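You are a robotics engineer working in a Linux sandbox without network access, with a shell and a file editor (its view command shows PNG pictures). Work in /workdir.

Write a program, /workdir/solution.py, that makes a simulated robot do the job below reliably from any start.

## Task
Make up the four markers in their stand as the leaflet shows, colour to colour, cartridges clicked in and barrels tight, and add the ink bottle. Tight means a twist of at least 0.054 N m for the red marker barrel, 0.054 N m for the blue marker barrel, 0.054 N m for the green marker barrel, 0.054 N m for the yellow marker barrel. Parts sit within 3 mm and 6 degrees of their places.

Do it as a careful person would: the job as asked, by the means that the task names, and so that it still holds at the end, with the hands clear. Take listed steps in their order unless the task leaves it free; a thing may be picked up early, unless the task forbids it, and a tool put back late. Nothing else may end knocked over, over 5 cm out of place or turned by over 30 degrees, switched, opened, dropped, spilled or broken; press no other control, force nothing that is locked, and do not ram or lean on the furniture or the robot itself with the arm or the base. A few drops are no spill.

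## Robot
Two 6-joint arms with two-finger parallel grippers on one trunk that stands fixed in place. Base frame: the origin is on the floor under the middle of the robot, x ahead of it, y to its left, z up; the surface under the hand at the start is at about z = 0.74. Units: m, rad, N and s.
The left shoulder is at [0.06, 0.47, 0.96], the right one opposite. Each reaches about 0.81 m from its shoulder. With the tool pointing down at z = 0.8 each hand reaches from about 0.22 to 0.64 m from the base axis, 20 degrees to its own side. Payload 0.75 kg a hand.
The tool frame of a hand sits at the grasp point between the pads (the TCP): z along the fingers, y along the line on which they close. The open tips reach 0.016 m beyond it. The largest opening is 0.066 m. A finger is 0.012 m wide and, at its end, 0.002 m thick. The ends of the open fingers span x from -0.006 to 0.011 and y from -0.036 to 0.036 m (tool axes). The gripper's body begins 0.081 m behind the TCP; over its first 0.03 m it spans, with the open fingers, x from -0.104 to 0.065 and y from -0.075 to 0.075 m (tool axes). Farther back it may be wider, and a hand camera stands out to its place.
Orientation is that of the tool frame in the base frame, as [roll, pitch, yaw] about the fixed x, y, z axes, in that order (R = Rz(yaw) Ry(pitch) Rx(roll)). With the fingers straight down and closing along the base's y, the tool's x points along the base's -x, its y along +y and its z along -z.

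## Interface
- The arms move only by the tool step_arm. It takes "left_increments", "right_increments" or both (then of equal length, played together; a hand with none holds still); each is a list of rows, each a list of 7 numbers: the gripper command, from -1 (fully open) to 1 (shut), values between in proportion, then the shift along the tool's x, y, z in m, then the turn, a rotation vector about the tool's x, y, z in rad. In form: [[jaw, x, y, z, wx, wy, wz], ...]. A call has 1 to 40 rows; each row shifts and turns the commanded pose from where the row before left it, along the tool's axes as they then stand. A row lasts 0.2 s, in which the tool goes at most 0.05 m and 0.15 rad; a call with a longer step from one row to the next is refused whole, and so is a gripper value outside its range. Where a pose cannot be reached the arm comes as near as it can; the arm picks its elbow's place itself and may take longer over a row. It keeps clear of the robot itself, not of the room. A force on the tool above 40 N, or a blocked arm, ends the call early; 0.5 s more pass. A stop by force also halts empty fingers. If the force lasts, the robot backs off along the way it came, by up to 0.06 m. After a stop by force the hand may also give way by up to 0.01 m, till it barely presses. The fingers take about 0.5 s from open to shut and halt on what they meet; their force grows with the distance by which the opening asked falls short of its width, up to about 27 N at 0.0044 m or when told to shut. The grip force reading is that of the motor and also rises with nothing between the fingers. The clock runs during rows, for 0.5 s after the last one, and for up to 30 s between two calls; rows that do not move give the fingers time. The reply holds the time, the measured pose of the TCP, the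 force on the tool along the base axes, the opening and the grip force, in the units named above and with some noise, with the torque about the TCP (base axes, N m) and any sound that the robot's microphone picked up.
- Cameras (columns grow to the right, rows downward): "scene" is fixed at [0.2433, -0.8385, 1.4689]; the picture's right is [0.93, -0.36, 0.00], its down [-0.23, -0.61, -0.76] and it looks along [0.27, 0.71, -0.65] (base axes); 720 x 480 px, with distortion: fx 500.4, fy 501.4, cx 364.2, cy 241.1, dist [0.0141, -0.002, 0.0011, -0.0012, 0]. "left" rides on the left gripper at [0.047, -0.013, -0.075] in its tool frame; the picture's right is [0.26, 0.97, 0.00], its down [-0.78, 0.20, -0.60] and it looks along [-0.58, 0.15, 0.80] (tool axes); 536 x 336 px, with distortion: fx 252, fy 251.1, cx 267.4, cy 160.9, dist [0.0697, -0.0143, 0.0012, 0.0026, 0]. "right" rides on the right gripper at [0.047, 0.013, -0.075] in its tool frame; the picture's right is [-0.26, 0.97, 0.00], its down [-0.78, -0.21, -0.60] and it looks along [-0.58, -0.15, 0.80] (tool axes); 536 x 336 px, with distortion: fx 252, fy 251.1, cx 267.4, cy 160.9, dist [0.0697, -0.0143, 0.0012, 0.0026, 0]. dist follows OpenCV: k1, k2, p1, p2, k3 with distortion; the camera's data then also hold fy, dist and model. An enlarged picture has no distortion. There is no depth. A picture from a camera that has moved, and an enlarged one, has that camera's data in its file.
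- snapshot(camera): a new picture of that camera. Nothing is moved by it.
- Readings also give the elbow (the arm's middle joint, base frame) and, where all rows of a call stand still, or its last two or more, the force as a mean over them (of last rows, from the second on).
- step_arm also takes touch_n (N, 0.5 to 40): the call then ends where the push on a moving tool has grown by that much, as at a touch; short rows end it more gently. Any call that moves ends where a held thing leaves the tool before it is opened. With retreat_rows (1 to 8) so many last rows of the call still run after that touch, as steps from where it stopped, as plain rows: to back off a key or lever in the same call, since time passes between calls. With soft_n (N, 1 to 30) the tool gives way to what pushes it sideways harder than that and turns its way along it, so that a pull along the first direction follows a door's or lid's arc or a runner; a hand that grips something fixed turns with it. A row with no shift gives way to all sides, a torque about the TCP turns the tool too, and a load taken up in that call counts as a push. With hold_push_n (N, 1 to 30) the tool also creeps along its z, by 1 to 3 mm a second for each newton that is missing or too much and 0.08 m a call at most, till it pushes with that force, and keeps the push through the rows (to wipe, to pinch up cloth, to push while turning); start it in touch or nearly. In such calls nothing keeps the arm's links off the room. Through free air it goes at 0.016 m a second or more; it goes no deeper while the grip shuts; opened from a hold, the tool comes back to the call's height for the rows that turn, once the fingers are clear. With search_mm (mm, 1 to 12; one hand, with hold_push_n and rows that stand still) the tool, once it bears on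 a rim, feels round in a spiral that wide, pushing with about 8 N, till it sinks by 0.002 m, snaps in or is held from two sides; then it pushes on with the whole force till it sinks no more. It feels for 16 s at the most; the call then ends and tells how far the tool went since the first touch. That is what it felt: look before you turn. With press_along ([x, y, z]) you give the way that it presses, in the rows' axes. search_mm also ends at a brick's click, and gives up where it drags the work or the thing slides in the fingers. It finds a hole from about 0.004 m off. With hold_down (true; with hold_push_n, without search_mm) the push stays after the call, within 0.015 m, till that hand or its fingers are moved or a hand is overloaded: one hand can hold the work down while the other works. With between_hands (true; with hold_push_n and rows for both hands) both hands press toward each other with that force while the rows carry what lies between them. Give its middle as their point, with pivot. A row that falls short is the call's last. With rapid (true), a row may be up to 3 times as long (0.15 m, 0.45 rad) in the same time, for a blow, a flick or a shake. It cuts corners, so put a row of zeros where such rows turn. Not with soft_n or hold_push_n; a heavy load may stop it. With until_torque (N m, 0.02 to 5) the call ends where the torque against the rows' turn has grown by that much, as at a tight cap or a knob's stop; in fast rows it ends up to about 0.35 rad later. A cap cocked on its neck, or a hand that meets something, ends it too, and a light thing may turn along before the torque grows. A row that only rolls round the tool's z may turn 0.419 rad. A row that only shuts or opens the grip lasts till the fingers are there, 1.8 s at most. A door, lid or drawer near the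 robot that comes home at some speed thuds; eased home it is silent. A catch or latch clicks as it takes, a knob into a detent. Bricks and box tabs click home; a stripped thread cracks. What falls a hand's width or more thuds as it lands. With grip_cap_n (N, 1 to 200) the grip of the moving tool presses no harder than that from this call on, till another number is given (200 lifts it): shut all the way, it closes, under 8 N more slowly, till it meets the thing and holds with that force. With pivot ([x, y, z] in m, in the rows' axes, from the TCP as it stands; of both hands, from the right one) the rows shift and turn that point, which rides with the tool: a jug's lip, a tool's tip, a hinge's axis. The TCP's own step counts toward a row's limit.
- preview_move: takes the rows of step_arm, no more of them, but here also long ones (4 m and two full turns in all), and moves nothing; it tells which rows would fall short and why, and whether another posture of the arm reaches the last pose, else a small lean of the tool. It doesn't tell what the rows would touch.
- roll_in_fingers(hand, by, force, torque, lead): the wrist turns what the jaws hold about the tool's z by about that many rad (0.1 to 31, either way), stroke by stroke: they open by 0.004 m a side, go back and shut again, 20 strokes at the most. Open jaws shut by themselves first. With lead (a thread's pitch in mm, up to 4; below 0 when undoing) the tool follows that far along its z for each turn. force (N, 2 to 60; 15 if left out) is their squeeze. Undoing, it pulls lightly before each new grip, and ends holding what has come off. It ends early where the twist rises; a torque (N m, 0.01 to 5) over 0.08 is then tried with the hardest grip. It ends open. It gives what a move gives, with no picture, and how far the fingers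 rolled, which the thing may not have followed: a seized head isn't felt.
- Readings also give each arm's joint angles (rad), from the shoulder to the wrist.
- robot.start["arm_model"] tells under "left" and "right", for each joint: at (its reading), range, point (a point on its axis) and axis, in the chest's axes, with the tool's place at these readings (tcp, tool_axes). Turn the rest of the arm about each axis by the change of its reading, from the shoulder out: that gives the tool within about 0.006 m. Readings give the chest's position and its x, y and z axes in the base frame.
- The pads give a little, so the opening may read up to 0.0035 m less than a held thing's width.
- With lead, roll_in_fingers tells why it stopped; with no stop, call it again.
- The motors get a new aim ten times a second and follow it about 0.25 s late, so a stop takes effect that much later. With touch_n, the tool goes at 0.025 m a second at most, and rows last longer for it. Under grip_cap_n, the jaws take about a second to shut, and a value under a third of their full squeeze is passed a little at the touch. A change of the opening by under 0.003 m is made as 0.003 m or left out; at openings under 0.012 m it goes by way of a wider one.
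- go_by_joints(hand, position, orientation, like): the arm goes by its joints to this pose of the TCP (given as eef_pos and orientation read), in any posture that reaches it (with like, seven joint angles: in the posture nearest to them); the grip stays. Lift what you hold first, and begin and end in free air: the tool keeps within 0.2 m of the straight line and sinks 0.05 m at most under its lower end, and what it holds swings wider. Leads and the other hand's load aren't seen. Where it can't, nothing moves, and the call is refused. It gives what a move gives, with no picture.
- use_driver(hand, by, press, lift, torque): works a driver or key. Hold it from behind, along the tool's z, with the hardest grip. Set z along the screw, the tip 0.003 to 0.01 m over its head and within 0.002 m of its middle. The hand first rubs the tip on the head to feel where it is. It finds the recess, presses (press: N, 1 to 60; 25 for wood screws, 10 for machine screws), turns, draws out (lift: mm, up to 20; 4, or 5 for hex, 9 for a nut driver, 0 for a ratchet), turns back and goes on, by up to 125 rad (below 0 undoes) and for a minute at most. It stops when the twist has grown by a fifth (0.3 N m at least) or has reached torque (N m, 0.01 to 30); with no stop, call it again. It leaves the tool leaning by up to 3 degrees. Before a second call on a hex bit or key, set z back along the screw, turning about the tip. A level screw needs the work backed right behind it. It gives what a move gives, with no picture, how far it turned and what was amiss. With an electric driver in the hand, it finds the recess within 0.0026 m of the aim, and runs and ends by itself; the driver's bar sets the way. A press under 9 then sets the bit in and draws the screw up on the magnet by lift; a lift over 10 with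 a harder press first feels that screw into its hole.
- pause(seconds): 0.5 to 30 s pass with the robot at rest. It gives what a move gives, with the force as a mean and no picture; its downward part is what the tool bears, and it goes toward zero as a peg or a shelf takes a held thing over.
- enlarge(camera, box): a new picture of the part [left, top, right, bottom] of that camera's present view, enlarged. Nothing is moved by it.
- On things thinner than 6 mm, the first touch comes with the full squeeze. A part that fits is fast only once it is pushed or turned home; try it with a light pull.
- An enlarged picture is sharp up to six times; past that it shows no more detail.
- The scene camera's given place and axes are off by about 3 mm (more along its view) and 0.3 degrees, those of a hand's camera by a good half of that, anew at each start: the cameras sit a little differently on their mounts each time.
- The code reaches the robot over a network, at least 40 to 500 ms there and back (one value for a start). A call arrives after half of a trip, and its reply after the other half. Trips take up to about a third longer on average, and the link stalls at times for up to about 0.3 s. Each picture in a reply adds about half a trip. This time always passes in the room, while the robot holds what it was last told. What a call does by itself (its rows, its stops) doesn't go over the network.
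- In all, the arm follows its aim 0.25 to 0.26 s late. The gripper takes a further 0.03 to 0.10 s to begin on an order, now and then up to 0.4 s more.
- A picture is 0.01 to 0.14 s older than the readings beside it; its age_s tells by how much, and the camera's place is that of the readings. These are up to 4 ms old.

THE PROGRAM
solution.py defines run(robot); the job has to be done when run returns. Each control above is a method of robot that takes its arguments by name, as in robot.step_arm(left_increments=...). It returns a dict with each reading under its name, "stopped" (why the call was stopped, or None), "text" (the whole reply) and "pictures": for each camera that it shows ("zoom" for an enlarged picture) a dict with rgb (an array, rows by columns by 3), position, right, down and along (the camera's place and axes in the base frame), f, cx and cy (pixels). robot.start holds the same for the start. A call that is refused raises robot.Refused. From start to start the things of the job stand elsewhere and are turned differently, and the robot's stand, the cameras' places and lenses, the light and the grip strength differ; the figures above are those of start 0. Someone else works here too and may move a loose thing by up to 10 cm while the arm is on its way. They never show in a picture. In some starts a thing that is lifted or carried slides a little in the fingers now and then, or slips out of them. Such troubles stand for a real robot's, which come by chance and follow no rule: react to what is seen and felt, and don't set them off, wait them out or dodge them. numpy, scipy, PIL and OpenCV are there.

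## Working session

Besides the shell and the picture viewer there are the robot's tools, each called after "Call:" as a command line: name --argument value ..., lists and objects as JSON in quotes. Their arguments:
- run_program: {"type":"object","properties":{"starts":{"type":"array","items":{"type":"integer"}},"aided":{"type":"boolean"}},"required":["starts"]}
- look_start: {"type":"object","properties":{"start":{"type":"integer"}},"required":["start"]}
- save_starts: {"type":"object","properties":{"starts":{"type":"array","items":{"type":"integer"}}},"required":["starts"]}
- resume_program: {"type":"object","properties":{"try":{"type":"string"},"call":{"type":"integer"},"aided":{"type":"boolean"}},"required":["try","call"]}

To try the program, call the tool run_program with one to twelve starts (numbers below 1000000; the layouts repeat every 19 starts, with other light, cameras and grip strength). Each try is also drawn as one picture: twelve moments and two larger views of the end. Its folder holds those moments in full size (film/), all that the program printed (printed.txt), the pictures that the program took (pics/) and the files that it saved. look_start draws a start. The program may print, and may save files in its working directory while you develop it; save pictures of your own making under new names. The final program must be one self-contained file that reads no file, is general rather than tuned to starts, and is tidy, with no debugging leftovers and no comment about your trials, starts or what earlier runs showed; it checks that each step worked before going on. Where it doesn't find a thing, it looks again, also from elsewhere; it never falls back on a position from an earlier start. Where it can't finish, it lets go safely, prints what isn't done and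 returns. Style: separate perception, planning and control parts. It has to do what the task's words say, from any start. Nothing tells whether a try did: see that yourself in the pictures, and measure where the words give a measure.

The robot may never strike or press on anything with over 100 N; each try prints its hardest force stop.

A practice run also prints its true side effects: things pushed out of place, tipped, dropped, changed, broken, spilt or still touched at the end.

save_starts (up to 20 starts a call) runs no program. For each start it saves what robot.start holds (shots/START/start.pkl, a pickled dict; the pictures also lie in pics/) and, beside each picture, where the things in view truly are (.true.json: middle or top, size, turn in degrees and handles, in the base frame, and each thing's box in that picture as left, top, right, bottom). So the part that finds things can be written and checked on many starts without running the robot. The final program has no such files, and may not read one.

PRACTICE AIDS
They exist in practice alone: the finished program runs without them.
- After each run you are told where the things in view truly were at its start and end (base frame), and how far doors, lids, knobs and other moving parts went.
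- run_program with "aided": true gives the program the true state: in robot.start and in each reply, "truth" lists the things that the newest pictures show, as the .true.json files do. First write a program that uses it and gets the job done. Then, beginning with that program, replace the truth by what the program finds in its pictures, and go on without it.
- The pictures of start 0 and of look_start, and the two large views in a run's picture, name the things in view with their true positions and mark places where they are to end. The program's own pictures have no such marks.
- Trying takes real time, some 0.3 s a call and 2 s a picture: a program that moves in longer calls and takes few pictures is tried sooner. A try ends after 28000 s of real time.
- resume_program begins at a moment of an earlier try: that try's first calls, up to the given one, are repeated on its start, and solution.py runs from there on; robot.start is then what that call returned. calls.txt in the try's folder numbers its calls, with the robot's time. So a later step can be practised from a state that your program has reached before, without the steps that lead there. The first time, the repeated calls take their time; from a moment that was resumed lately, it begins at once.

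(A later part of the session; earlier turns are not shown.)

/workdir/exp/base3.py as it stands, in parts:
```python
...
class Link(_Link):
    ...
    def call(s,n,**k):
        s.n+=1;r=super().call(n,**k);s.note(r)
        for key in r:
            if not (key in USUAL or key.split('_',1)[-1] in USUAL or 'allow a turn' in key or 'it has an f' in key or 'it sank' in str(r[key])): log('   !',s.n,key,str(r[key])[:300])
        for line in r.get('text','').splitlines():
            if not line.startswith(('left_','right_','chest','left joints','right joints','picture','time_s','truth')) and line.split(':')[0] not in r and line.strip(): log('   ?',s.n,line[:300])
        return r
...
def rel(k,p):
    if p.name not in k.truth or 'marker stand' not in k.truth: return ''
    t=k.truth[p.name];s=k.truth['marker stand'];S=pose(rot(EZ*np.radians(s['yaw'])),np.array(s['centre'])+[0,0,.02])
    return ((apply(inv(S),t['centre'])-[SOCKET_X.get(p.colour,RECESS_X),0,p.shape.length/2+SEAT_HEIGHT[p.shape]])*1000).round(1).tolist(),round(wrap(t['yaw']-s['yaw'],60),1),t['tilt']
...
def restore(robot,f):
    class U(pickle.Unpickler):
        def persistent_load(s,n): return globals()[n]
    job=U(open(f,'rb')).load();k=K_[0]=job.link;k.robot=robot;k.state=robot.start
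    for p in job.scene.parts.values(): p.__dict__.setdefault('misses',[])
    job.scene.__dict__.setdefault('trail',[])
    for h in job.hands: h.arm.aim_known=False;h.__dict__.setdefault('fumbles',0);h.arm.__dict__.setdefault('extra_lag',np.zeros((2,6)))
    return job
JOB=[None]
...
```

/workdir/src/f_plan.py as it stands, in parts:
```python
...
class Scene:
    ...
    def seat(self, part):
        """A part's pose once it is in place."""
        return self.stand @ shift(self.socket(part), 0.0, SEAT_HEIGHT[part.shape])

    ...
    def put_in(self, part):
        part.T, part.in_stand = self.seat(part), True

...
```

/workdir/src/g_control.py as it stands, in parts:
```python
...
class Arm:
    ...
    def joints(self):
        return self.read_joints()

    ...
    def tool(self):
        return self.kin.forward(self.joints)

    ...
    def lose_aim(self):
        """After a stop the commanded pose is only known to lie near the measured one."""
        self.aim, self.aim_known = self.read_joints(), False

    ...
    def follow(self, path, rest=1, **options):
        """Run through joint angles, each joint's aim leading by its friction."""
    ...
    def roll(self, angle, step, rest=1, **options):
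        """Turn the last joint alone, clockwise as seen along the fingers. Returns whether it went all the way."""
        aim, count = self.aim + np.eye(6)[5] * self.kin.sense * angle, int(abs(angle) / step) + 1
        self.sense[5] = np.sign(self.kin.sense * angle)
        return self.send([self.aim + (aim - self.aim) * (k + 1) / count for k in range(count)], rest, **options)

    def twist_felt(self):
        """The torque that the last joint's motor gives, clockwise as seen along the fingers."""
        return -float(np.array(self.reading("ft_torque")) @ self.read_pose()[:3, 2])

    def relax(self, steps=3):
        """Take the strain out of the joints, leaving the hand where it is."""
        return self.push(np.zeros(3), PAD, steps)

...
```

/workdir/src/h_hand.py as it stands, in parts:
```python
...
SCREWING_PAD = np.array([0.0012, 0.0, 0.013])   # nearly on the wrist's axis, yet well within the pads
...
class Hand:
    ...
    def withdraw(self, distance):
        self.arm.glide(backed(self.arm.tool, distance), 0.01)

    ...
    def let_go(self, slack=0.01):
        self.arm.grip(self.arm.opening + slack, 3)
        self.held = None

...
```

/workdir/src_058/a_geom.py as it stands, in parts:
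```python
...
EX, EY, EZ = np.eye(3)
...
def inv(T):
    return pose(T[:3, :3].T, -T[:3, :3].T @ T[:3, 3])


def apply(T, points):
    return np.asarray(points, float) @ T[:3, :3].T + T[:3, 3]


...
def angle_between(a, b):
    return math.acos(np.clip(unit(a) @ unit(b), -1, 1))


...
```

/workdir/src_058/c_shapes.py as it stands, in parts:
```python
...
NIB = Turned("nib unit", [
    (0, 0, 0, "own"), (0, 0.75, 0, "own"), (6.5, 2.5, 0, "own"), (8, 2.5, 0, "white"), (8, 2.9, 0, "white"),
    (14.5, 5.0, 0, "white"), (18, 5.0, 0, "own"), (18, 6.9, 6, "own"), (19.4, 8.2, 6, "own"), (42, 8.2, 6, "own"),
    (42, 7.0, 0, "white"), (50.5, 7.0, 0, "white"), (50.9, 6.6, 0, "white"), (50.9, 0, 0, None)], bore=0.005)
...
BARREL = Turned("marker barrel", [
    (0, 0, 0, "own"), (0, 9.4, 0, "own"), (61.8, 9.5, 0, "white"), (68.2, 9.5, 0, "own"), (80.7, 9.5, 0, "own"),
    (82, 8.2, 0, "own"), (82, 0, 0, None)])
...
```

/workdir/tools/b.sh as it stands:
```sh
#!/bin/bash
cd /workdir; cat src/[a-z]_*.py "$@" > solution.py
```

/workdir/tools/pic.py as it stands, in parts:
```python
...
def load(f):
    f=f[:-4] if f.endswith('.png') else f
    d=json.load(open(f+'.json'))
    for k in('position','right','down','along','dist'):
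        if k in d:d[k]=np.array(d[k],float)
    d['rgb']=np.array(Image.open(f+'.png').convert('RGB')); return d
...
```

```bash
cd /workdir && cat src/g_control.py
```

```text
# ======================================================================
# Control: one arm, with its joints' friction and zero errors made up for
# ======================================================================

STIFFNESS = np.array([43.0, 265.0, 227.0, 10.0, 37.0, 10.0])   # N m per rad
JOINT_STEP = np.array([0.07, 0.07, 0.09, 0.14, 0.14, 0.14])    # rad per row in free air
STEERING = np.array([0.0002] * 3 + [0.006] * 3)   # how exactly small shifts (m) and turns (rad) are to be made,
READINESS = np.array([0.02, 0.008, 0.008, 0.03, 0.03, 0.03])   # and how readily each joint is moved for them
STILL = [0.0] * 6


class Link:
    """The robot's controls, with the newest readings and the sounds heard kept at hand."""

    def __init__(self, robot):
        self.robot, self.state, self.heard, self.arms = robot, robot.start, "", []

    def call(self, control, **arguments):
        try:
            reply = getattr(self.robot, control)(**arguments)
        except self.robot.Refused as refusal:
            raise Trouble(f"{control} was refused ({refusal})") from refusal
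        if "time_s" in reply:
            self.state = reply
        self.heard += str(reply.get("heard") or "")
        return reply


class Arm:
    """Moves one hand. All poses are true ones: the readings, corrected by the arm's calibration."""

    def __init__(self, link, name, kinematics):
        self.link, self.name, self.kin = link, name, kinematics
        self.lens = View(link.state["pictures"][name])
        self.given_mount = inv(self.read_pose()) @ self.lens.frame
        self.mount = self.given_mount
        self.white = None
        self.jaw = -1.0
        self.sense, self.free_excess = np.ones(6), np.zeros(6)
        self.extra_lag = np.zeros((2, 6))   # beyond the usual friction, as learnt: moving backward, moving forward
        self.lose_aim()
        link.arms.append(self)

    # ---- readings

    def reading(self, key):
        return self.link.state[f"{self.name}_{key}"]

    def read_pose(self):
        return pose(Rotation.from_euler("xyz", self.reading("orientation")).as_matrix(), self.reading("eef_pos"))

    def read_joints(self, read=None):
        """The coarse joint readings, sharpened by the finer reading of the tool's pose."""
        q = np.array(self.reading("joint angles"), float)[[0, 1, 3, 4, 5, 6]]
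        model, read = self.kin.nominal(q), self.read_pose() if read is None else read
        scale = np.array([1e4] * 3 + [2e3] * 3)
        gap = np.concatenate([read[:3, 3] - model[:3, 3], rotvec(read[:3, :3] @ model[:3, :3].T)]) * scale
        J = self.kin.jacobian(q, true=False) * scale[:, None]
        return q + np.linalg.solve(J.T @ J + np.eye(6) * 1e6, J.T @ gap)

    @property
    def joints(self):
        return self.read_joints()

    @property
    def tool(self):
        return self.kin.forward(self.joints)

    @property
    def opening(self):
        return float(self.reading("gripper_width"))

    def blank_view(self, tool):
        """What the camera would take in with the tool at a pose."""
        view = copy.copy(self.lens)
        view.frame = tool @ self.mount
        view.hidden = finger_mask(view, tool, self.opening)
        return view

    def look(self, at=None, zoom=1.0):
        """A picture of the hand's camera, enlarged about the points `at` if they are given."""
        if at is None:
            picture = self.link.call("snapshot", camera=self.name)["pictures"][self.name]
        else:
            whole = self.blank_view(self.tool)
            pixels = whole.pixels(np.reshape(at, (-1, 3)))
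            size = whole.size / np.clip(min(zoom, *(whole.size / (np.ptp(pixels, axis=0) + 1e-6))), 1.0, 6.0)
            corner = np.clip((pixels.min(0) + pixels.max(0) - size) / 2, 0, whole.size - size)
            box = [int(value) for value in (*corner, *(corner + size))]
            picture = self.link.call("enlarge", camera=self.name, box=box)["pictures"]["zoom"]
        view = View(picture)
        view.joints = self.read_joints(view.frame @ inv(self.given_mount))
        self.corrected(view)
        view.hidden = finger_mask(view, view.tool, self.opening)
        view.white = white_of(view) if self.white is None else self.white
        return view

    def corrected(self, view):
        """Place a picture's camera by the arm's present calibration."""
        view.tool = self.kin.forward(view.joints)
        view.frame = view.tool @ self.mount
        return view

    # ---- joint motion

    def friction(self, q):
        """Middle and half width of the band by which each joint's aim leads its reading."""
        load, (backward, forward) = self.kin.shoulder_load(q), self.extra_lag
        middle = np.array([0, -1 - 2.7 * load, -7.5, 0, 0, 0]) / 1000 + (forward + backward) / 2
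        half = np.array([2.0, 10 + 1.4 * abs(load), 7.5, 3.2, 4.0, 3.0]) / 1000 + (forward - backward) / 2
        return middle, np.maximum(half, 0.001)

    def learn_friction(self, moved):
        """Correct the friction of the joints that have just moved freely by the lag that they show."""
        q = self.joints
        miss = self.aim - q - self.lead(q, self.sense)
        if self.aim_known and q[2] - self.kin.crank > 0.7 and np.abs(miss).max() < 0.025:
            self.extra_lag[(self.sense > 0).astype(int), np.arange(6)] += 0.2 * np.clip(miss, -0.008, 0.008) * moved

    def lead(self, q, sense):
        middle, half = self.friction(q)
        return middle + half * sense

    def excess(self):
        """By how much each joint lags behind its aim beyond what its friction explains."""
        middle, half = self.friction(self.joints)
        lag = self.aim - self.joints - middle
        return lag - np.clip(lag, -half, half)

    def astray(self):
        """Whether a hand in free air is so far from its aim that the robot must have another one."""
        miss = self.kin.jacobian(self.joints) @ self.excess()
        return norm(miss[:3]) > 0.012 or norm(miss[3:]) > 0.05

    def strained(self):
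        """Whether the joints lag more than they last did in free air, as when the hand bears on something."""
        return bool(np.any(np.abs(self.excess() - self.free_excess) > [0.015, 0.009, 0.009, 0.025, 0.02, 0.03]))

    def send(self, aims, rest=1, **options):
        """Play joint aims as rows, then rest. Returns whether the rows ran to their end."""
        rows, last, planned = [], self.kin.nominal(self.aim), self.aim
        for aim in aims:
            step = untwist(inv(last) @ self.kin.nominal(aim))
            change = np.abs(aim - planned)
            parts = int(max(norm(step[:3]) / 0.046, norm(step[3:]) / 0.142, change.max() / 0.142)) + 1
            for k in range(1, parts + 1):
                following = self.kin.nominal(planned + (aim - planned) * k / parts)
                rows.append(untwist(inv(last) @ following).tolist())
                last = following
            planned = aim
        rows = [[self.jaw] + row for row in rows + [STILL] * rest]
        for first in range(0, len(rows), 40):
            reply = self.link.call("step_arm", **{f"{self.name}_increments": rows[first:first + 40]}, **options)
            if reply["stopped"] or "out of reach" in reply["text"]:
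                for arm in self.link.arms:
                    arm.lose_aim()
                return False
        self.aim = planned
        return True

    def lose_aim(self):
        """After a stop the commanded pose is only known to lie near the measured one."""
        self.aim, self.aim_known = self.read_joints(), False

    def reset_aim(self):
        """In free air, set the commanded pose to a known one where the hand stands."""
        self.sense = np.zeros(6)
        aim = self.read_joints() + self.lead(self.joints, self.sense)
        T = self.kin.nominal(aim)
        self.link.call("go_by_joints", hand=self.name, position=T[:3, 3].tolist(), like=np.insert(aim, 2, 0).tolist(),
                       orientation=Rotation.from_matrix(T[:3, :3]).as_euler("xyz").tolist())
        self.aim, self.aim_known = aim, True

    def follow(self, path, rest=1, **options):
        """Run through joint angles, each joint's aim leading by its friction."""
        start, sense = self.joints, self.sense
        offset = self.aim - self.read_joints() - self.lead(start, sense)
        aims, anchor, run = [], start, np.zeros(6)
        for q in path:
            step = np.where(np.abs(q - anchor) > 0.0005, q - anchor, 0.0)
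            run = np.where(step * sense < 0, 0.0, run) + np.abs(step)
            sense, anchor = np.where(step, np.sign(step), sense), anchor + step
            if self.aim_known:
                offset = offset * np.where((sense != self.sense) | (np.abs(q - start) > 0.03), 0.0, 1.0)
            aims.append(q + self.lead(q, sense) + offset)
        self.sense = sense
        ran = self.send(aims, rest, **options)
        dbg("follow", self, run)
        self.learn_friction(run > 0.02)
        return ran

    def swing(self, *stations):
        """Go through free air by straight lines in the joints' angles."""
        if not self.aim_known or self.astray():
            self.reset_aim()
        path = [self.joints]
        for q in stations:
            here, count = path[-1], int(np.abs((q - path[-1]) / JOINT_STEP).max()) + 1
            path += [here + (q - here) * k / count for k in range(1, count + 1)]
        if not self.follow(path[1:]):
            raise Trouble(f"the {self.name} arm was stopped on its way")
        if self.astray():
            dbg("astray", self)
            self.reset_aim()
            self.follow([stations[-1]])

    def glide(self, goal, step=0.02, **options):
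        """Move the tool along a straight line."""
        return self.follow(self.kin.line(self.tool, goal, step), **options)

    def gap_to(self, goal, point):
        """The shift of a point of the tool and the turn that would bring the tool to a pose."""
        T = self.tool
        return np.concatenate([apply(goal, point) - apply(T, point), rotvec(goal[:3, :3] @ T[:3, :3].T)])

    def nudge(self, gap, point, tolerance):
        """Close a small gap with the joints that serve best. Returns the motion that this should give."""
        q = self.joints
        J = self.kin.jacobian(q, point)
        step = best_nudge(J / tolerance[:, None], gap / tolerance, self.sense, self.friction(q)[1])
        sense = np.where(step, np.sign(step), self.sense)
        self.send([self.aim + step + 0.8 * (self.lead(q, sense) - self.lead(q, self.sense))])
        self.sense = sense
        return J @ step

    def settle(self, goal, point, sideways=0.0008, vertical=0.003, turn=0.02, tries=3, free=True):
        """Nudge a point of the tool until it is within some tolerances of its goal. Returns the shift that is left.

        Unless the hand is known to be `free`, it gives up on feeling something in its way.
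        """
        for attempt in range(tries + 1):
            gap = self.gap_to(goal, point)
            there = norm(gap[:2]) < sideways and abs(gap[2]) < vertical and norm(gap[3:]) < turn
            if free:
                self.free_excess = self.excess()
            if there or attempt == tries or self.strained():
                return gap[:3]
            self.nudge(gap, point, np.array([sideways, sideways, vertical, turn, turn, turn]))

    def lower(self, goal, point, steer_above=0.0, firmness=0.006):
        """Let a point of the tool down in small steps, till it is at its goal or `firmness` short of its aim.

        Below a height over the goal it isn't steered any more, so that a hole can guide it. Returns whether it arrived.
        """
        owed, gap = 0.0, self.gap_to(goal, point)
        play = np.eye(6)[1] * max(0.0, (self.joints + self.lead(self.joints, 1.0) - self.aim)[1] - 0.004)
        for _ in range(30):
            height = -gap[2]
            if height < 0.0008 or owed > firmness:
                break
            motion = gap * [0.6, 0.6, 0.0, 0.3, 0.3, 0.3] * (height > steer_above)
            motion[2] = -min(0.0012 if norm(motion[:2]) > 0.0007 and owed < 0.004 else 0.0025, height + 0.0005)
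            J = self.kin.jacobian(self.joints, point) / STEERING[:, None]
            step, play = np.linalg.solve(J.T @ J + np.diag(READINESS ** -2), J.T @ (motion / STEERING)) + play, 0.0
            self.sense = np.where(np.abs(step) > 0.0005, np.sign(step), self.sense)
            self.send([self.aim + step])
            gap = self.gap_to(goal, point)
            owed = max(0.0, owed - motion[2] - height - gap[2])
            dbg("lower", self, goal, point)
        return -gap[2] < 0.0008

    def push(self, force, point, steps=4, rest=1):
        """Bear on what the tool touches at a point with a force, by aiming each joint beyond where it stands."""
        q = self.joints
        torque = self.kin.jacobian(q, point)[:3].T @ force
        self.sense = np.where(np.abs(torque) > 0.002 * STIFFNESS, np.sign(torque), 0.0)
        goal = q + self.lead(q, self.sense) + torque / STIFFNESS
        return self.send([self.aim + (goal - self.aim) * (k + 1) / steps for k in range(steps)], rest)

    def drag(self, goal, point, press):
        """Take a point of the tool along a straight line against a drag, learning on the way what force that takes."""
        force, last, path = -EZ * press, self.joints, self.kin.line(self.tool, goal, 0.01)
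        for k, q in enumerate(path + path[-1:]):
            self.sense = np.where(np.abs(q - last) > 0.0005, np.sign(q - last), self.sense)
            J = self.kin.jacobian(q, point)[:3]
            aim, last = q + self.lead(q, self.sense) + J.T @ force / STIFFNESS, q
            rows = 6 if k < 4 else 2   # slowly up to the first touch
            if not self.send(np.linspace(self.aim, aim, rows + 1)[1:], 0) or norm(force) > 22:
                break
            gap = apply(self.kin.forward(q), point) - apply(self.tool, point)
            force[:2] += np.clip(0.6 * np.linalg.solve((J / STIFFNESS @ J.T)[:2, :2], gap[:2]), -4, 4)
        dbg("drag", self, goal);dbg("force", force)
        self.relax()
        self.aim_known = False

    def roll(self, angle, step, rest=1, **options):
        """Turn the last joint alone, clockwise as seen along the fingers. Returns whether it went all the way."""
        aim, count = self.aim + np.eye(6)[5] * self.kin.sense * angle, int(abs(angle) / step) + 1
        self.sense[5] = np.sign(self.kin.sense * angle)
        return self.send([self.aim + (aim - self.aim) * (k + 1) / count for k in range(count)], rest, **options)

    def twist_felt(self):
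        """The torque that the last joint's motor gives, clockwise as seen along the fingers."""
        return -float(np.array(self.reading("ft_torque")) @ self.read_pose()[:3, 2])

    def relax(self, steps=3):
        """Take the strain out of the joints, leaving the hand where it is."""
        return self.push(np.zeros(3), PAD, steps)

    def grip(self, opening, rest=1, **options):
        self.jaw = float(np.clip(1 - 2 * opening / FULL_OPENING, -1, 1))
        return self.send([], rest, **options)


def best_nudge(J, gap, sense, band):
    """The joint steps that close a gap best, given that each joint moved, and more so one reversed, lands unsurely."""
    best, lowest = np.zeros(6), math.inf
    for used in itertools.product((False, True), repeat=6):
        used = np.array(used)
        if used.any():
            step = np.zeros(6)
            step[used] = np.linalg.solve(J[:, used].T @ J[:, used] + np.eye(used.sum()) * 400, J[:, used].T @ gap)
            unsure = used * (0.0015 + 0.2 * band * (step * sense < 0))
            cost = np.sum((J @ step - gap) ** 2) + np.sum((J * unsure) ** 2)
            if cost < lowest:
                best, lowest = step, cost
    return best
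```

```bash
cd /workdir && cat exp/base3.py exp/g1.py; cat tools/l.sh; sed -n 1325,1352p runs/058_start77/calls.txt | cut -c1-260; ls runs/058_start77 | head -30; cat runs/059*/printed.txt | cut -c1-300 | tail -30
```

```text
import pickle,time,traceback
np.set_printoptions(precision=4,suppress=True,linewidth=220)
_Link=Link
class Link(_Link):
    def __init__(s,robot): super().__init__(robot);s.truth={};s.n=0;s.nv=0;s.note(robot.start);K_[0]=s
    def note(s,r):
        for t in (r.get('truth') or []): s.truth[t['name']]=t
    def call(s,n,**k):
        s.n+=1;r=super().call(n,**k);s.note(r)
        for key in r:
            if not (key in USUAL or key.split('_',1)[-1] in USUAL or 'allow a turn' in key or 'it has an f' in key or 'it sank' in str(r[key])): log('   !',s.n,key,str(r[key])[:300])
        for line in r.get('text','').splitlines():
            if not line.startswith(('left_','right_','chest','left joints','right joints','picture','time_s','truth')) and line.split(':')[0] not in r and line.strip(): log('   ?',s.n,line[:300])
        return r
USUAL={'eef_pos','orientation','force','ft_torque','gripper_width','gripper_force','joint angles','elbow','time_s','stopped','text','pictures','truth','chest position','chest axes','mean force','taken','stops so far'}
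K_=[None];QUIET={'lower'};LOG=[None]
def log(*a):
    if LOG[0] is None: LOG[0]=open('log.txt','w')
    print(*a,file=LOG[0],flush=True)
def mm(T): return (untwist(T)*[1000,1000,1000,57.3,57.3,57.3]).round(1)
def keep(k,tag,v,**x):
    w=copy.copy(v);w.rgb=w.rgb.astype(np.uint8);w.maps={};w.hidden=None if w.hidden is None else w.hidden.astype(np.uint8)
    k.nv+=1;pickle.dump((tag,w.__dict__,x),open(f'view_{k.nv:03d}_{tag}.pkl','wb'))
def tru(k,n): t=k.truth.get(n);return t and (t['centre'],t['yaw'],t['tilt'])
def true_pose(t,K):
    c=np.array(t['centre'])
    if t['tilt']>45:
        z=-flat(np.radians(t['yaw']+90));x=np.cross(EZ,z);return pose(np.column_stack([x,np.cross(z,x),z]),c-z*K.length/2)
    return pose(rot(EZ*np.radians(t['yaw'])),c-EZ*K.length/2)
def rel(k,p):
    if p.name not in k.truth or 'marker stand' not in k.truth: return ''
    t=k.truth[p.name];s=k.truth['marker stand'];S=pose(rot(EZ*np.radians(s['yaw'])),np.array(s['centre'])+[0,0,.02])
    return ((apply(inv(S),t['centre'])-[SOCKET_X.get(p.colour,RECESS_X),0,p.shape.length/2+SEAT_HEIGHT[p.shape]])*1000).round(1).tolist(),round(wrap(t['yaw']-s['yaw'],60),1),t['tilt']
def said(text): return ' | '.join(l for l in text.splitlines() if not l.startswith(('left_','right_','chest','left joints','right joints','picture','time_s','truth')))[:500]
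def save(job,tag):
    k=job.link;r,s=k.robot,k.state;k.robot=k.state=None
    ids={id(x):n for n,x in dict(NIB=NIB,CARTRIDGE=CARTRIDGE,BARREL=BARREL,BOTTLE=BOTTLE,COLLAR=COLLAR).items()}
    class P(pickle.Pickler):
        def persistent_id(s,o):
            if isinstance(o,type) and o.__name__ in globals() and globals()[o.__name__] is o: return o.__name__
            return ids.get(id(o))
    P(open(f'state_{tag}.pkl','wb')).dump(job);k.robot,k.state=r,s;log('SAVED',tag,'call',k.n,k.state['time_s'])
def restore(robot,f):
    class U(pickle.Unpickler):
        def persistent_load(s,n): return globals()[n]
    job=U(open(f,'rb')).load();k=K_[0]=job.link;k.robot=robot;k.state=robot.start
    for p in job.scene.parts.values(): p.__dict__.setdefault('misses',[])
    job.scene.__dict__.setdefault('trail',[])
    for h in job.hands: h.arm.aim_known=False;h.__dict__.setdefault('fumbles',0);h.arm.__dict__.setdefault('extra_lag',np.zeros((2,6)))
    return job
JOB=[None]
def dbg(tag,a,b=None,c=None,part=None):
    k=K_[0];head=f'{k.n} {tag}'
    if tag in QUIET: return
    if tag=='follow':
        pickle.dump((k.n,a.name,a.joints,a.aim,a.sense,b,a.aim_known,a.kin.shoulder_load(a.joints),a.lead(a.joints,a.sense)),open('follow.pkl','ab'))
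    elif isinstance(a,Arm):
        T=a.tool;log(' ',head,a.name[0],'' if b is None else (-a.gap_to(b,np.zeros(3) if c is None else c)[:3]*1000).round(1).tolist(),'lag',((a.aim-a.joints-a.friction(a.joints)[0])*1000).round().astype(int).tolist(),'w',a.opening)
    elif isinstance(a,View):
        keep(k,tag,a,T=b and b.T,kind=part and part.shape.kind,colour=part and part.colour,prior=c)
        if c is not None: log(' ',head,f'v{k.nv}',b and (mm(inv(c)@b.T).tolist(),round(b.support,2),b.count),(rel(k,part) if tag=='seat' else tru(k,part.name) or '') if part else (tru(k,'marker stand') or '', b and place_of(b.T)) if tag=='locate' else '')
    elif tag=='stock':
        t=k.truth.get(a.name);log(' ',head,a.name,round(b,2),a.middle.round(3),'up' if a.upright else 'lying',t and ((a.middle-t['centre'])*1000).round())
    elif tag=='pick': log(head,a.name,'L' if b.kin.shoulder[1]>0 else 'R','merit',round(b.merit,2),'tilt',round(math.degrees(angle_between(b.tool[:3,2],-EZ))),'open',round(b.opening*1000),'RESTAGE' if b.leave is not None else '',k.state['time_s'])
    elif tag=='stroke':
        p=apply(inv(JOB[0].scene.stand),a.start);log(head,'L' if a.kin.shoulder[1]>0 else 'R',(('recess' if p[0]>0 else 'red') if a.in_hole else f'side {p.round(2)}'),(a.stations[1]-a.stations[0]).round(3),'lean',round(math.degrees(angle_between(a.R[:,2],-EZ))),'to',place_of(a.stand))
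    elif tag=='done': log(head,a.name,rel(k,a),k.state['time_s'],'cpu',round(time.process_time()));save(JOB[0],a.name.replace(' ','_'))
    elif tag=='stage': pass
    elif tag=='trouble': log('TROUBLE',head,repr(a),[f'{f.name}' for f in traceback.extract_tb(a.__traceback__)][1:]);print('   at call',k.n)
    else: log(' ',head,a,b if b is not None else '')
def run(robot):
    job=JOB[0]=Job(robot)
    if any(job.attempt(job.prepare) for _ in range(3)):
        save(job,'survey');job.assemble()
    job.finish()
    print('cpu',round(time.process_time()))
#!/bin/bash
# l.sh run from to : log lines with call numbers in a range
f=$(ls -d /workdir/runs/$1* | head -1)/log.txt
grep -v "it has an f\| said \|since the first touch\|SAVED" $f | awk -v a=${2:-0} -v b=${3:-99999} '{n=($1=="TROUBLE"||$1=="!"||$1=="?")?$2:$1; if(n>=a&&n<=b) print}' | sed 's/  */ /g; s/, /,/g' | cut -c1-${W:-170}
1325 2417.2 s step_arm
1326 2418.6 s step_arm
1327 2420.3 s step_arm
1328 2428.3 s step_arm
1329 2429.9 s step_arm
1330 2431.5 s step_arm
1331 2433.1 s step_arm
1332 2434.7 s step_arm
1333 2436.2 s step_arm
1334 2438.0 s step_arm
1335 2439.6 s step_arm
1336 2441.3 s step_arm
1337 2442.8 s step_arm
1338 2444.5 s step_arm
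1339 2446.1 s step_arm
1340 2447.7 s step_arm
1341 2449.3 s step_arm
1342 2450.8 s step_arm
1343 2452.4 s step_arm
1344 2454.4 s step_arm
1345 2456.6 s step_arm
1346 2457.6 s go_by_joints
1347 2459.6 s step_arm
1348 2459.9 s snapshot
1349 2460.3 s enlarge
1350 2462.1 s step_arm
1351 2464.7 s step_arm
1352 2465.1 s snapshot
calls.txt
film
film.png
follow.pkl
log.txt
pics
printed.txt
solution.py
state_blue_ink_cartridge.pkl
state_blue_marker_barrel.pkl
state_blue_nib_unit.pkl
state_green_ink_cartridge.pkl
state_green_marker_barrel.pkl
state_green_nib_unit.pkl
state_ink_bottle.pkl
state_red_ink_cartridge.pkl
state_red_marker_barrel.pkl
state_red_nib_unit.pkl
state_survey.pkl
state_yellow_ink_cartridge.pkl
state_yellow_nib_unit.pkl
view_001_calib.pkl
view_002_calib.pkl
view_003_calib.pkl
view_004_calib.pkl
view_005_calib.pkl
view_006_calib.pkl
view_007_calib.pkl
view_008_calib.pkl
view_009_calib.pkl
held ([0.9, -1.2, -0.0], 10.0, 1) ([0.6, -0.3, 0.5], -10.0, 1) [-0.0011 -0.003   0.0694] 2.0 0.0178
relaxed ([0.9, -1.2, 1.0], 10.0, 1) ([0.6, -0.3, 0.5], -9.0, 1) [-0.0012 -0.0034  0.0698] 1.9 0.0178
open ([-0.8, 1.4, 2.0], 19.0, 2) ([0.6, -0.3, 1.5], -1.0, 2) [-0.0011 -0.0034  0.0703] 1.9 0.0276
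withdrawn ([132.1, 26.3, -83.0], -13.0, 90) ([90.2, 66.4, -26.5], -13.0, 90) [ 0.0002 -0.0032  0.1328] 3.1 0.0276
setback: the yellow marker barrel doesn't show in its seat
   at call 1261
advance ([132.1, 26.3, -84.0], -12.0, 90) ([89.4, 65.2, -26.5], -13.0, 90) [ 0.0266 -0.0393  0.2175] 33.6 0.0658
setback: there is no way to take the yellow marker barrel
   at call 1332
advance ([106.1, 105.4, -84.0], 18.0, 90) ([49.8, 117.7, -26.5], 17.0, 90) [-0.0544 -0.0329  0.1684] 28.0 0.0658
advance ([106.1, 105.4, -84.0], 18.0, 90) ([49.8, 117.7, -26.5], 17.0, 90) [0.115  0.056  0.2191] 33.9 0.0658
```

```bash
cd /workdir && cat src/i_job.py
```

```text
# ======================================================================
# The job
# ======================================================================

BOTTLE_REACH, LEANING_REACH = 0.68, 0.725   # from a shoulder, with fingers that lean as far as a bottle or a cartridge lets
SETBACKS = 11   # per part, before it is given up


class Job:
    """The left hand fetches nibs and cartridges; the right one, which reaches the stand upright, does the rest."""

    def __init__(self, robot):
        self.link, self.scene = Link(robot), Scene()
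        chest = np.array(robot.start["chest position"], float)
        self.hands = [Hand(Arm(self.link, name, Kinematics(robot.start["arm_model"][name], chest)), self.scene)
                      for name in ("left", "right")]
        self.left, self.right = self.hands
        self.left.partner, self.right.partner = self.right, self.left
        self.arms = [hand.kin for hand in self.hands]
        self.home, self.current, self.strokes = None, None, 0

    def working(self, hand):
        """A hand, with the other one out of its way."""
        hand.partner.park()
        return hand

    def hand_of(self, kin):
        return self.working(self.hands[self.arms.index(kin)])

    # ---- finding things

    def scene_view(self):
        view = View(self.link.call("snapshot", camera="scene")["pictures"]["scene"])
        view.white = white_of(view)
        return view

    def look_at(self, target, unlike=()):
        """A picture of a place by the hand that is nearer to it, or else by the other; None if neither can."""
        for hand in sorted(self.hands, key=lambda hand: norm(target - hand.kin.shoulder)):
            view = self.working(hand).look_at(target, unlike=unlike)
            if view:
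                return view
        return None

    def locate_stand(self, hand=None):
        """Find the stand, first about where it was and then all over the table."""
        scene, views = self.scene, []
        elsewhere = [np.array([x, y, STAND_TOP]) for x in (0.42, 0.55) for y in (0.0, -0.15, 0.15)]
        for place in [scene.stand[:3, 3]] * 2 + elsewhere:
            view = hand.look_at(place) if hand and not views else self.look_at(place, views)
            fit = view and find_stand(view, scene.filled())
            dbg("locate", view, fit, scene.stand)
            if fit:
                scene.put_stand(fit.T)
                return
            views += [view] if view else []
            hand = None
        raise Trouble("the stand isn't to be found")

    def calibrate_arms(self):
        """Learn both arms' errors from the stand. Returns the pictures taken."""
        scene = self.scene
        scene.stand = stand_pose([0.5, 0.0, 0.0])
        for hand in self.hands:
            hand.park()
        fit = find_stand(self.scene_view())
        if fit:
            scene.put_stand(fit.T)
        else:
            self.locate_stand()
        for _ in range(3):
            seen = [self.working(hand).sightings() for hand in self.hands]
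            if all(len(sightings) >= 4 for _, sightings in seen):
                group = [sighting for _, sightings in seen for sighting in sightings]
                place = calibrate(self.arms, group)
                misfits = [norm(sighting.misfit(place)) for sighting in group]
                dbg("calibrated", place, np.round(misfits, 1))
                if np.percentile(misfits, 80) < 8:
                    scene.put_stand(stand_pose(place))
                    return [hand.arm.corrected(view) for hand, (views, _) in zip(self.hands, seen) for view in views]
                for kin in self.arms:
                    kin.set_errors(np.zeros(18))
            self.locate_stand()
        raise Trouble("the arms couldn't be calibrated")

    def view_board(self, hand):
        """Pictures that take in the whole of the board on a hand's side."""
        self.working(hand)
        views = [hand.look_at(np.array([0.45, hand.side * y, BOARD_TOP]), 0.36) for y in (0.25, 0.45)]
        return [view for view in views if view]

    def survey_board(self, hand, shapes):
        """Find the board on a hand's side and the parts on it, from lower viewpoints too if some don't show."""
        scene, views, close = self.scene, self.view_board(hand), []
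        parts = [part for part in scene.parts.values() if part.shape in shapes]
        fit = find_board(views, hand.side)
        board = fit.T if fit else shift(0.45, hand.side * 0.35, BOARD_TOP)
        for slant in (0.0, 0.6, 0.9):
            for x, y in ((-0.11, -0.06), (-0.11, 0.06), (0.03, 0.06), (0.03, -0.06)):
                close += [view for view in [hand.look_at(apply(board, [x, y, 0.0]), unlike=close, slant=slant)] if view]
            fit = find_board(views + close, hand.side)
            if fit:
                board, scene.back = fit.T, max(scene.back, fit.T[0, 3] + BOARD_HALF[0] + 0.06)
                scene.put_board(hand.side, board)
            self.take_stock(close[-6:], parts)
            if all(part.T is not None for part in parts):
                break
        for view in views + close: dbg("survey", view, None, None)
        for part in parts:
            part.last_seen = board[:3, 3]
        for view in close:
            scene.add_collars(find_collars(view, scene.on_board))
        return views + close

    def survey(self, earlier):
        """Find the boards, the parts on them and the table's edge."""
        scene = self.scene
        views = earlier + self.survey_board(self.right, (BARREL, BOTTLE)) + self.survey_board(self.left, (NIB, CARTRIDGE))
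        front = find_front(views)
        scene.front = front if front else min([board[0, 3] - BOARD_HALF[0] for board in scene.boards.values()], default=0.3)
        scene.unseen, self.home = 0.0, scene.stand
        dbg("front", front, scene.back)

    def take_stock(self, views, parts):
        """Place each of some parts that is missing where the pictures show it best, apart from others of its colour."""
        scene, found = self.scene, []
        for part in parts:
            if part.T is None:
                rest = [hiding(view, [(other.shape, other.T) for other in scene.alike(part)], 0.004) for view in views]
                fits = agreed_parts(rest, part.shape, part.colour, scene.floor, scene.in_work_area)
                found += [(fit, part) for fit in fits]
        for fit, part in sorted(found, key=lambda pair: -pair[0].score):
            middle = apply(fit.T, EZ * part.shape.length / 2)
            crowded = any(norm(other.middle - middle) < 0.03 for other in scene.alike(part))
            if part.T is None and fit.score > (0.45 if crowded else 0.2):
                scene.rest(part, fit.T)
                dbg("stock", part, fit.score)

    def search(self, part):
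        """Look for a missing part, first where it last was and then farther and farther from there."""
        scene, views = self.scene, []
        if norm((part.last_seen - scene.seat(part)[:3, 3])[:2]) < 0.03:
            scene.put_in(part)   # it may have dropped into its seat
            with contextlib.suppress(Trouble):
                self.working(self.right).check_seat(part, PUT_IN[part.shape], at_hand=False)
            if part.T is not None:
                return
        if scene.on_board(part.last_seen):   # the whole board may have been moved
            side = min(scene.boards, key=lambda side: norm(part.last_seen - scene.boards[side][:3, 3]))
            hand = self.left if side > 0 else self.right
            fit = find_board(self.view_board(hand), hand.side)
            dbg("board", fit and place_of(fit.T), place_of(scene.boards[hand.side]))
            if fit and norm(fit.T[:2, 3] - scene.boards[side][:2, 3]) > 0.006:
                scene.put_board(hand.side, fit.T)
        last = np.array([*part.last_seen[:2], BOARD_TOP])
        places = sorted((np.array([x, y, BOARD_TOP]) for x in (scene.front + 0.08, scene.front + 0.25)
                         for y in np.arange(-0.6, 0.61, 0.15)), key=lambda place: norm(place - last))
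        for place in [last] + places:
            for _ in range(2):
                view = self.look_at(place, views[-1:])
                views += [view] if view else []
                if view: dbg("search", view, None, None)
            self.take_stock(views[-2:], [part])
            if part.T is not None:
                return
        part.setbacks += 3
        raise Trouble(f"the {part.name} isn't to be found")

    # ---- the steps

    def slide_stand(self, shortfall, strokes=8):
        """Slide the stand, with whichever hands are free, until a measure of its place is met."""
        scene = self.scene
        for _ in range(strokes):
            if measured(shortfall, scene.stand) <= 0:
                scene.trail = []
                break
            free = [hand.kin for hand in self.hands if not hand.held]
            stroke = next_stroke(scene, free, shortfall) if self.strokes < 40 else None
            if stroke is None:
                break
            self.strokes += 1
            dbg("stroke", stroke)
            hand, before = self.hand_of(stroke.kin), scene.stand
            scene.trail.append(before)
            hand.shove(stroke)
            self.locate_stand(hand)
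            if travel(before, scene.stand) < 0.3 * travel(before, stroke.stand):
                scene.failed_strokes.append(stroke.bar(stroke.kin, 0.1))

    def fetch(self, parts):
        """Take up the handiest of some loose parts."""
        self.current, pick = best_move(self.arms, self.scene, parts)
        if pick is None:
            self.current = part = min(parts, key=lambda part: part.setbacks)
            if self.scene.floor(part.middle) < STAND_TOP:   # it may lie too close to the stand for the fingers
                self.slide_stand(both(closer_than(0.035, part), self.workable(part.shape)), 3)
            part.lose()
            raise Trouble(f"there is no way to take the {part.name}")
        part, hand = self.current, self.hand_of(pick.kin)
        hand.arm.grip(pick.opening)
        if not hand.inspect(part, pick.tool):
            part.setbacks += 0.5
            return
        pick = best_move(self.arms, self.scene, [part])[1]
        if pick is None:
            raise Trouble(f"there is no room to take the {part.name}")
        dbg("pick", part, pick)
        hand = self.hand_of(pick.kin)
        hand.take(part, pick)
        if pick.leave is None:
            hand.check_held()
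        else:
            hand.put_down(pick.leave)

    def deliver(self, hand):
        """Bring the part that a hand holds to its seat, by way of the other hand if need be."""
        part = self.current = hand.held
        if best_seating(hand.kin, self.scene, part, hand.grasp) is None:
            self.working(hand).partner.receive()
            hand = hand.partner
        self.working(hand).insert()
        hand.check_seat(part, PUT_IN[part.shape])

    def fasten(self, part):
        self.current = part
        if part.shape is CARTRIDGE and not part.clicked:
            self.working(self.right).click_in(part)
        elif part.shape is BARREL:
            if angle_between(part.T[:3, 2], EZ) > ASKEW:
                self.working(self.right).straighten(part)
            self.working(self.right).screw_on(part)
            self.right.check_seat(part, FITTED)
        part.done = True
        dbg("done", part)

    def workable(self, shape):
        """A measure of how far places of the stand are from letting the arms fit a kind of part and what follows it."""
        scene, right, upright = self.scene, self.right.kin, upright_reach(self.right.kin)
        if shape is BOTTLE:   # the hand can lean less where the markers are on its side of the recess
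            reach = max(upright, BOTTLE_REACH - 0.03 * max(0, scene.parts[BOTTLE, None].setbacks - 1))
            return within_reach(scene, [RECESS_X], [(right, reach)], 0.05)
        reaches = [(right, upright)] + ([] if shape is BARREL else [(self.left.kin, LEANING_REACH)])
        return within_reach(scene, list(SOCKET_X.values()), reaches)

    def advance(self, parts):
        """Do the next thing toward getting some parts of one kind into the stand."""
        self.slide_stand(self.workable(parts[0].shape))
        holding = [hand for hand in self.hands if hand.held]
        seated = [part for part in parts if part.in_stand]
        missing = [part for part in parts if part.T is None]
        if holding:
            self.deliver(holding[0])
        elif seated:
            self.fasten(seated[0])
        elif missing:
            self.current = missing[0]
            self.search(missing[0])
        else:
            self.fetch(parts)

    def lay_down(self, hand):
        part = hand.held
        T = best_laying(hand.kin, self.scene, part, hand.grasp)
        if T is None:
            raise Trouble(f"there is no place to leave the {part.name}")
        self.working(hand).put_down(T)
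        part.lose()

    def recover(self, trouble):
        """Get both hands into free air and catch up with what has changed."""
        print(f"setback: {trouble}")
        dbg("trouble", trouble)
        if self.current:
            self.current.setbacks += 1
        for hand in sorted(self.hands, key=lambda hand: bool(hand.held)):
            if not hand.parked():
                hand.retreat()
        for hand in self.hands:
            hand.park()
        self.locate_stand()
        for hand in self.hands:
            hand.fumbles += 1
            if hand.held and hand.fumbles >= FUMBLES:
                self.lay_down(hand)

    def due(self, shape):
        """The parts of a kind that are still to be fitted and can be."""
        under = {CARTRIDGE: NIB, BARREL: CARTRIDGE}.get(shape)
        return [part for part in self.scene.parts.values() if part.shape is shape and not part.done
                and part.setbacks < SETBACKS and (under is None or self.scene.parts[under, part.colour].done)]

    def attempt(self, step, *arguments):
        """Run a step; after a setback, recover. Returns whether the step went through."""
        self.current = None
        try:
            step(*arguments)
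            return True
        except Exception as trouble:   # whatever went wrong, the hands have to get clear
            try:
                self.recover(trouble)
            except Exception as further:
                print(f"setback: {further}")
                dbg("trouble", further)
            return False

    def prepare(self):
        self.survey(self.calibrate_arms())

    def fit_all(self, shape):
        for _ in range(60):
            if not self.due(shape):
                break
            self.attempt(self.advance, self.due(shape))

    def return_stand(self, condition=None):
        """Slide the stand back to where it stood, as far as a further measure of its place allows."""
        for goal in (near_to(self.home, 0.03, 0.3), near_to(self.home), near_to(self.home)):
            self.attempt(self.slide_stand, both(goal, condition or goal), 3)

    def return_before_bottle(self):
        """Slide the stand back by its empty recess, unless that puts the recess out of reach and it can wait."""
        scene, bottle, workable = self.scene, self.scene.parts[BOTTLE, None], self.workable(BOTTLE)
        present = bottle.T, bottle.in_stand
        scene.put_in(bottle)
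        first = measured(workable, self.home) < 0.02 or next_stroke(scene, self.arms, near_to(self.home)) is None
        bottle.T, bottle.in_stand = present
        if first:
            self.return_stand(workable)

    def review(self, part):
        self.current = part
        self.working(self.right).check_seat(part, FITTED, at_hand=False)

    def assemble(self):
        """Fit the parts in the leaflet's order, put the stand back, and make good what a last look finds amiss."""
        for _ in range(2):
            for shape in (NIB, CARTRIDGE, BARREL):
                self.fit_all(shape)
            if self.due(BOTTLE):
                self.return_before_bottle()
            self.fit_all(BOTTLE)
            self.return_stand()
            shown = [part for part in self.scene.parts.values() if part.done and part.shape in (BARREL, BOTTLE)]
            if all([self.attempt(self.review, part) for part in shown]):
                break

    def finish(self):
        """Lay down whatever is still held, get the hands clear and tell what isn't done."""
        for hand in self.hands * 2:
            if hand.still_holds():
                self.attempt(self.lay_down, hand)
        for hand in self.hands:
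            self.attempt(hand.park)
        left_over = [part.name for part in self.scene.parts.values() if not part.done]
        print("not fitted: " + ", ".join(left_over) if left_over else "all parts are fitted")
        if self.home is not None and measured(near_to(self.home), self.scene.stand) > 0.005:
            print("the stand isn't back in its place")


def run(robot):
    job = Job(robot)
    if any(job.attempt(job.prepare) for _ in range(3)):
        job.attempt(job.assemble)
    job.finish()
```

```bash
cd /workdir && W=200 tools/l.sh 058_start77 1305 1365; python3 - <<'E'
import pickle
f=open('/workdir/runs/058_start77/follow.pkl','rb')
import numpy as np
np.set_printoptions(precision=3,suppress=True)
while True:
    try: r=pickle.load(f)
    except EOFError: break
    if 1300<r[0]<1350: print(r[0],r[1],r[2],(r[3]-r[2]),r[6])
E
```

```text
 1311 rolled r [1.7,-1.6,-3.3] lag [3,23,9,4,0,5] w 0.0178
 1311 twist 0.086 
 1319 rolled r [1.7,-2.6,-3.1] lag [3,27,1,3,7,2] w 0.0178
 1319 twist 0.032 
 ! 1328 stopped in row 31 (right hand) the torque grew by the amount asked; the commanded pose is now the measured one
 1328 rolled r [0.1,-2.2,1.3] lag [0,28,7,1,-1,0] w 0.0178
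 1328 twist 0.021 
 1329 twist 0.131 
 1330 twist 0.099 
 1331 twist 0.15 
 1332 twist 0.151 
 1333 twist 0.143 
 1334 twist 0.188 
 1335 twist 0.201 
 1336 twist 0.211 
 1337 twist 0.19 
 1338 twist 0.241 
 1339 twist 0.16 
 1340 twist 0.15 
 1341 twist 0.183 
 1342 twist 0.151 
 1344 screwed 3 True
 1348 stand v195 ([-0.3,-0.4,-0.8,0.2,0.1,0.1],0.97,248) 
 1349 seat v196 ([0.6,-0.7,-0.8,2.0,3.4,-0.0],0.38,57) 
 1352 stand v197 ([0.5,-0.6,-1.4,-0.0,-0.2,0.1],0.95,197) 
 1353 seat v198 ([2.5,-0.5,-2.4,-0.0,-3.6,0.0],0.05,8) 
 1355 stand v199 ([-0.3,-0.3,-2.1,-0.1,-0.2,-0.0],0.91,211) 
 1356 seat v200 ([2.4,-0.6,-3.0,-0.9,-3.3,0.0],0.07,11) 
TROUBLE 1356 trouble Trouble("the yellow marker barrel doesn't show in its seat") ['advance','fasten','check_seat']
 1361 locate v201 ([-0.4,1.3,-0.9,2.8,-0.1,0.1],0.92,315) ('',array([ 0.427 ,-0.0904,-0.2216]))
 1363 stand v202 ([-0.4,0.4,-0.1,0.1,0.3,-0.2],0.95,198) 
 1364 seat v203 ([0.1,-0.5,11.5,1.8,0.9,0.0],0.34,42) 
1345 right [ 0.708  0.765  0.797 -0.012  1.573  0.392] [ 0.001 -0.023 -0.018 -0.002  0.01   0.008] False
1347 right [0.777 0.539 1.182 0.166 1.653 0.457] [ 0.001 -0.048  0.012  0.    -0.     0.002] True
```

```bash
cd /workdir && cat > exp/g6.py <<'E'
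def run(robot):
    job=JOB[0]=restore(robot,'/workdir/runs/058_start77/state_green_marker_barrel.pkl');sc=job.scene;k=job.link;h=job.right;arm=h.arm
    p=sc.parts[BARREL,'yellow'];sc.put_in(p);arm.jaw=1.0
    for x in job.hands: x.arm.lose_aim()
    def peek(tag):
        tw=arm.twist_felt()
        k.call('snapshot',camera='scene');k.call('snapshot',camera='right')
        print(tag,round(tw,3),round(arm.joints[5],3),rel(k,p),rel(k,sc.parts[NIB,'yellow']),apply(inv(sc.seat(p))@arm.tool,SCREWING_PAD).round(4),round(math.degrees(angle_between(arm.tool[:3,2],-EZ)),1),arm.opening)
    peek('held')
    for i in range(9):
        arm.roll(-0.025,0.1,3);peek(f'back {i}')
    arm.relax();peek('relaxed');h.let_go();peek('open');h.withdraw(.05);peek('withdrawn')
E
tools/b.sh exp/base3.py exp/g6.py
```

```text
(no output)
```

Call:
resume_program --try "058_start77" --call 1342 --aided true

```text
start 77: the program ran to its end; ended at 2482 s after 38 calls; force stops 0; side effects: none; picture: runs/060_start77/film.png
truly, at the start (base frame, m): marker stand middle [0.489, 0.055, 0.76], turned 7.0 degrees; red nib unit middle [0.412, 0.44, 0.756], turned 45.0 degrees; blue nib unit middle [0.325, 0.358, 0.749], turned 106.0 degrees; green nib unit middle [0.452, 0.365, 0.756], turned -179.0 degrees; yellow nib unit middle [0.374, 0.369, 0.756], turned -6.0 degrees; ink bottle middle [0.522, -0.402, 0.779], turned 159.0 degrees; red ink cartridge middle [0.561, 0.324, 0.779], turned -90.0 degrees; red marker barrel middle [0.493, -0.342, 0.789], turned -87.0 degrees; blue ink cartridge middle [0.561, 0.44, 0.779], turned -90.0 degrees; blue marker barrel middle [0.488, -0.253, 0.789], turned -87.0 degrees; green ink cartridge middle [0.561, 0.266, 0.779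], turned -90.0 degrees; green marker barrel middle [0.403, -0.257, 0.789], turned -87.0 degrees; yellow ink cartridge middle [0.561, 0.382, 0.779], turned -90.0 degrees; yellow marker barrel middle [0.408, -0.347, 0.789], turned -87.0 degrees; parts board middle [0.506, 0.355, 0.753], turned -90.0 degrees; parts board middle [0.507, -0.322, 0.752], turned -87.0 degrees
truly, at the end (base frame, m): marker stand middle [0.426, -0.092, 0.76], turned -14.0 degrees; yellow nib unit middle [0.464, -0.15, 0.788], turned 152.0 degrees; ink bottle middle [0.52, -0.402, 0.779], turned 160.0 degrees; green marker barrel middle [0.426, -0.093, 0.833], turned -121.0 degrees; yellow marker barrel middle [0.474, -0.204, 0.77], turned -73.0 degrees; parts board middle [0.504, -0.322, 0.752], turned -86.0 degrees; marker set leaflet middle [0.817, 0.02, 0.873], turned -90.0 degrees; parts board middle [0.503, 0.357, 0.753], turned -90.0 degrees; red drape middle [0.817, -0.339, 0.761], its own corners [[0.833, -0.305, 0.741], [0.731, -0.24, 0.741], [0.821, -0.422, 0.742], [0.915, -0.41, 0.741]], 24% lying open
held 0.15 0.395 ([0.9, -1.2, -0.0], 10.0, 1) ([0.6, -0.3, 0.5], -10.0, 1) [-0.0011 -0.003   0.0694] 2.0 0.0178
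back 0 0.072 0.383 ([0.9, -1.2, -0.0], 10.0, 1) ([0.6, -0.3, 0.5], -9.0, 1) [-0.0011 -0.003   0.0694] 2.0 0.0178
back 1 0.052 0.355 ([0.9, -1.2, -0.0], 12.0, 1) ([0.6, -0.3, 0.5], -8.0, 1) [-0.0011 -0.0032  0.0694] 1.9 0.0178
back 2 0.061 0.331 ([0.9, -1.2, -0.0], 13.0, 1) ([0.6, -0.3, 0.5], -6.0, 1) [-0.0011 -0.0033  0.0694] 1.9 0.0178
back 3 0.018 0.306 ([0.9, -1.2, -0.0], 15.0, 1) ([0.6, -0.3, 0.5], -5.0, 1) [-0.0011 -0.0032  0.0695] 2.0 0.0178
back 4 -0.003 0.282 ([0.9, -1.2, 1.0], 16.0, 1) ([0.6, -0.3, 0.5], -3.0, 1) [-0.001  -0.0031  0.0697] 2.0 0.0178
back 5 -0.029 0.259 ([0.9, -1.2, 1.0], 18.0, 1) ([0.6, -0.3, 0.5], -2.0, 1) [-0.001  -0.0033  0.0699] 2.0 0.0178
back 6 -0.003 0.236 ([0.9, -1.2, 1.0], 19.0, 1) ([0.6, -0.3, 0.5], -1.0, 1) [-0.0009 -0.0032  0.0699] 2.0 0.0178
back 7 -0.04 0.212 ([0.9, -1.2, 1.0], 20.0, 1) ([0.6, -0.3, 0.5], 1.0, 1) [-0.0009 -0.003   0.0702] 2.0 0.0178
back 8 -0.026 0.188 ([0.9, -1.2, 1.0], 22.0, 1) ([0.6, -0.3, 0.5], 2.0, 1) [-0.0009 -0.0032  0.07  ] 2.0 0.0178
relaxed 0.012 0.199 ([0.6, -0.3, 3.0], 21.0, 1) ([0.6, -0.3, 2.5], 2.0, 1) [-0.0006 -0.003   0.0714] 2.0 0.0178
open 0.03 0.199 ([-0.8, 1.4, 3.0], 21.0, 2) ([0.6, -0.3, 2.5], 1.0, 2) [-0.0006 -0.003   0.072 ] 2.1 0.0276
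withdrawn -0.035 0.204 ([21.7, -97.1, -63.0], 1.0, 109) ([-1.1, -47.1, 12.6], -14.0, 109) [ 0.0014 -0.0026  0.1355] 3.2 0.0276
```

```bash
cd /workdir && python3 - <<'E'
s=open('exp/g6.py').read()
s=s[:s.index("    peek('held')")]+'''    peek('held')
    arm.roll(-0.1,0.05,2);peek('back')
    arm.relax();peek('relaxed');h.let_go(0.026);peek('open')
    for i in range(4): h.withdraw(.006);peek('up')
    h.withdraw(.03);peek('withdrawn')
'''
open('exp/g6.py','w').write(s)
E
tools/b.sh exp/base3.py exp/g6.py; ls runs/060_start77/pics | tail -8
```

```text
1445_scene.json
1445_scene.png
1446_right.json
1446_right.png
1448_scene.json
1448_scene.png
1449_right.json
1449_right.png
```

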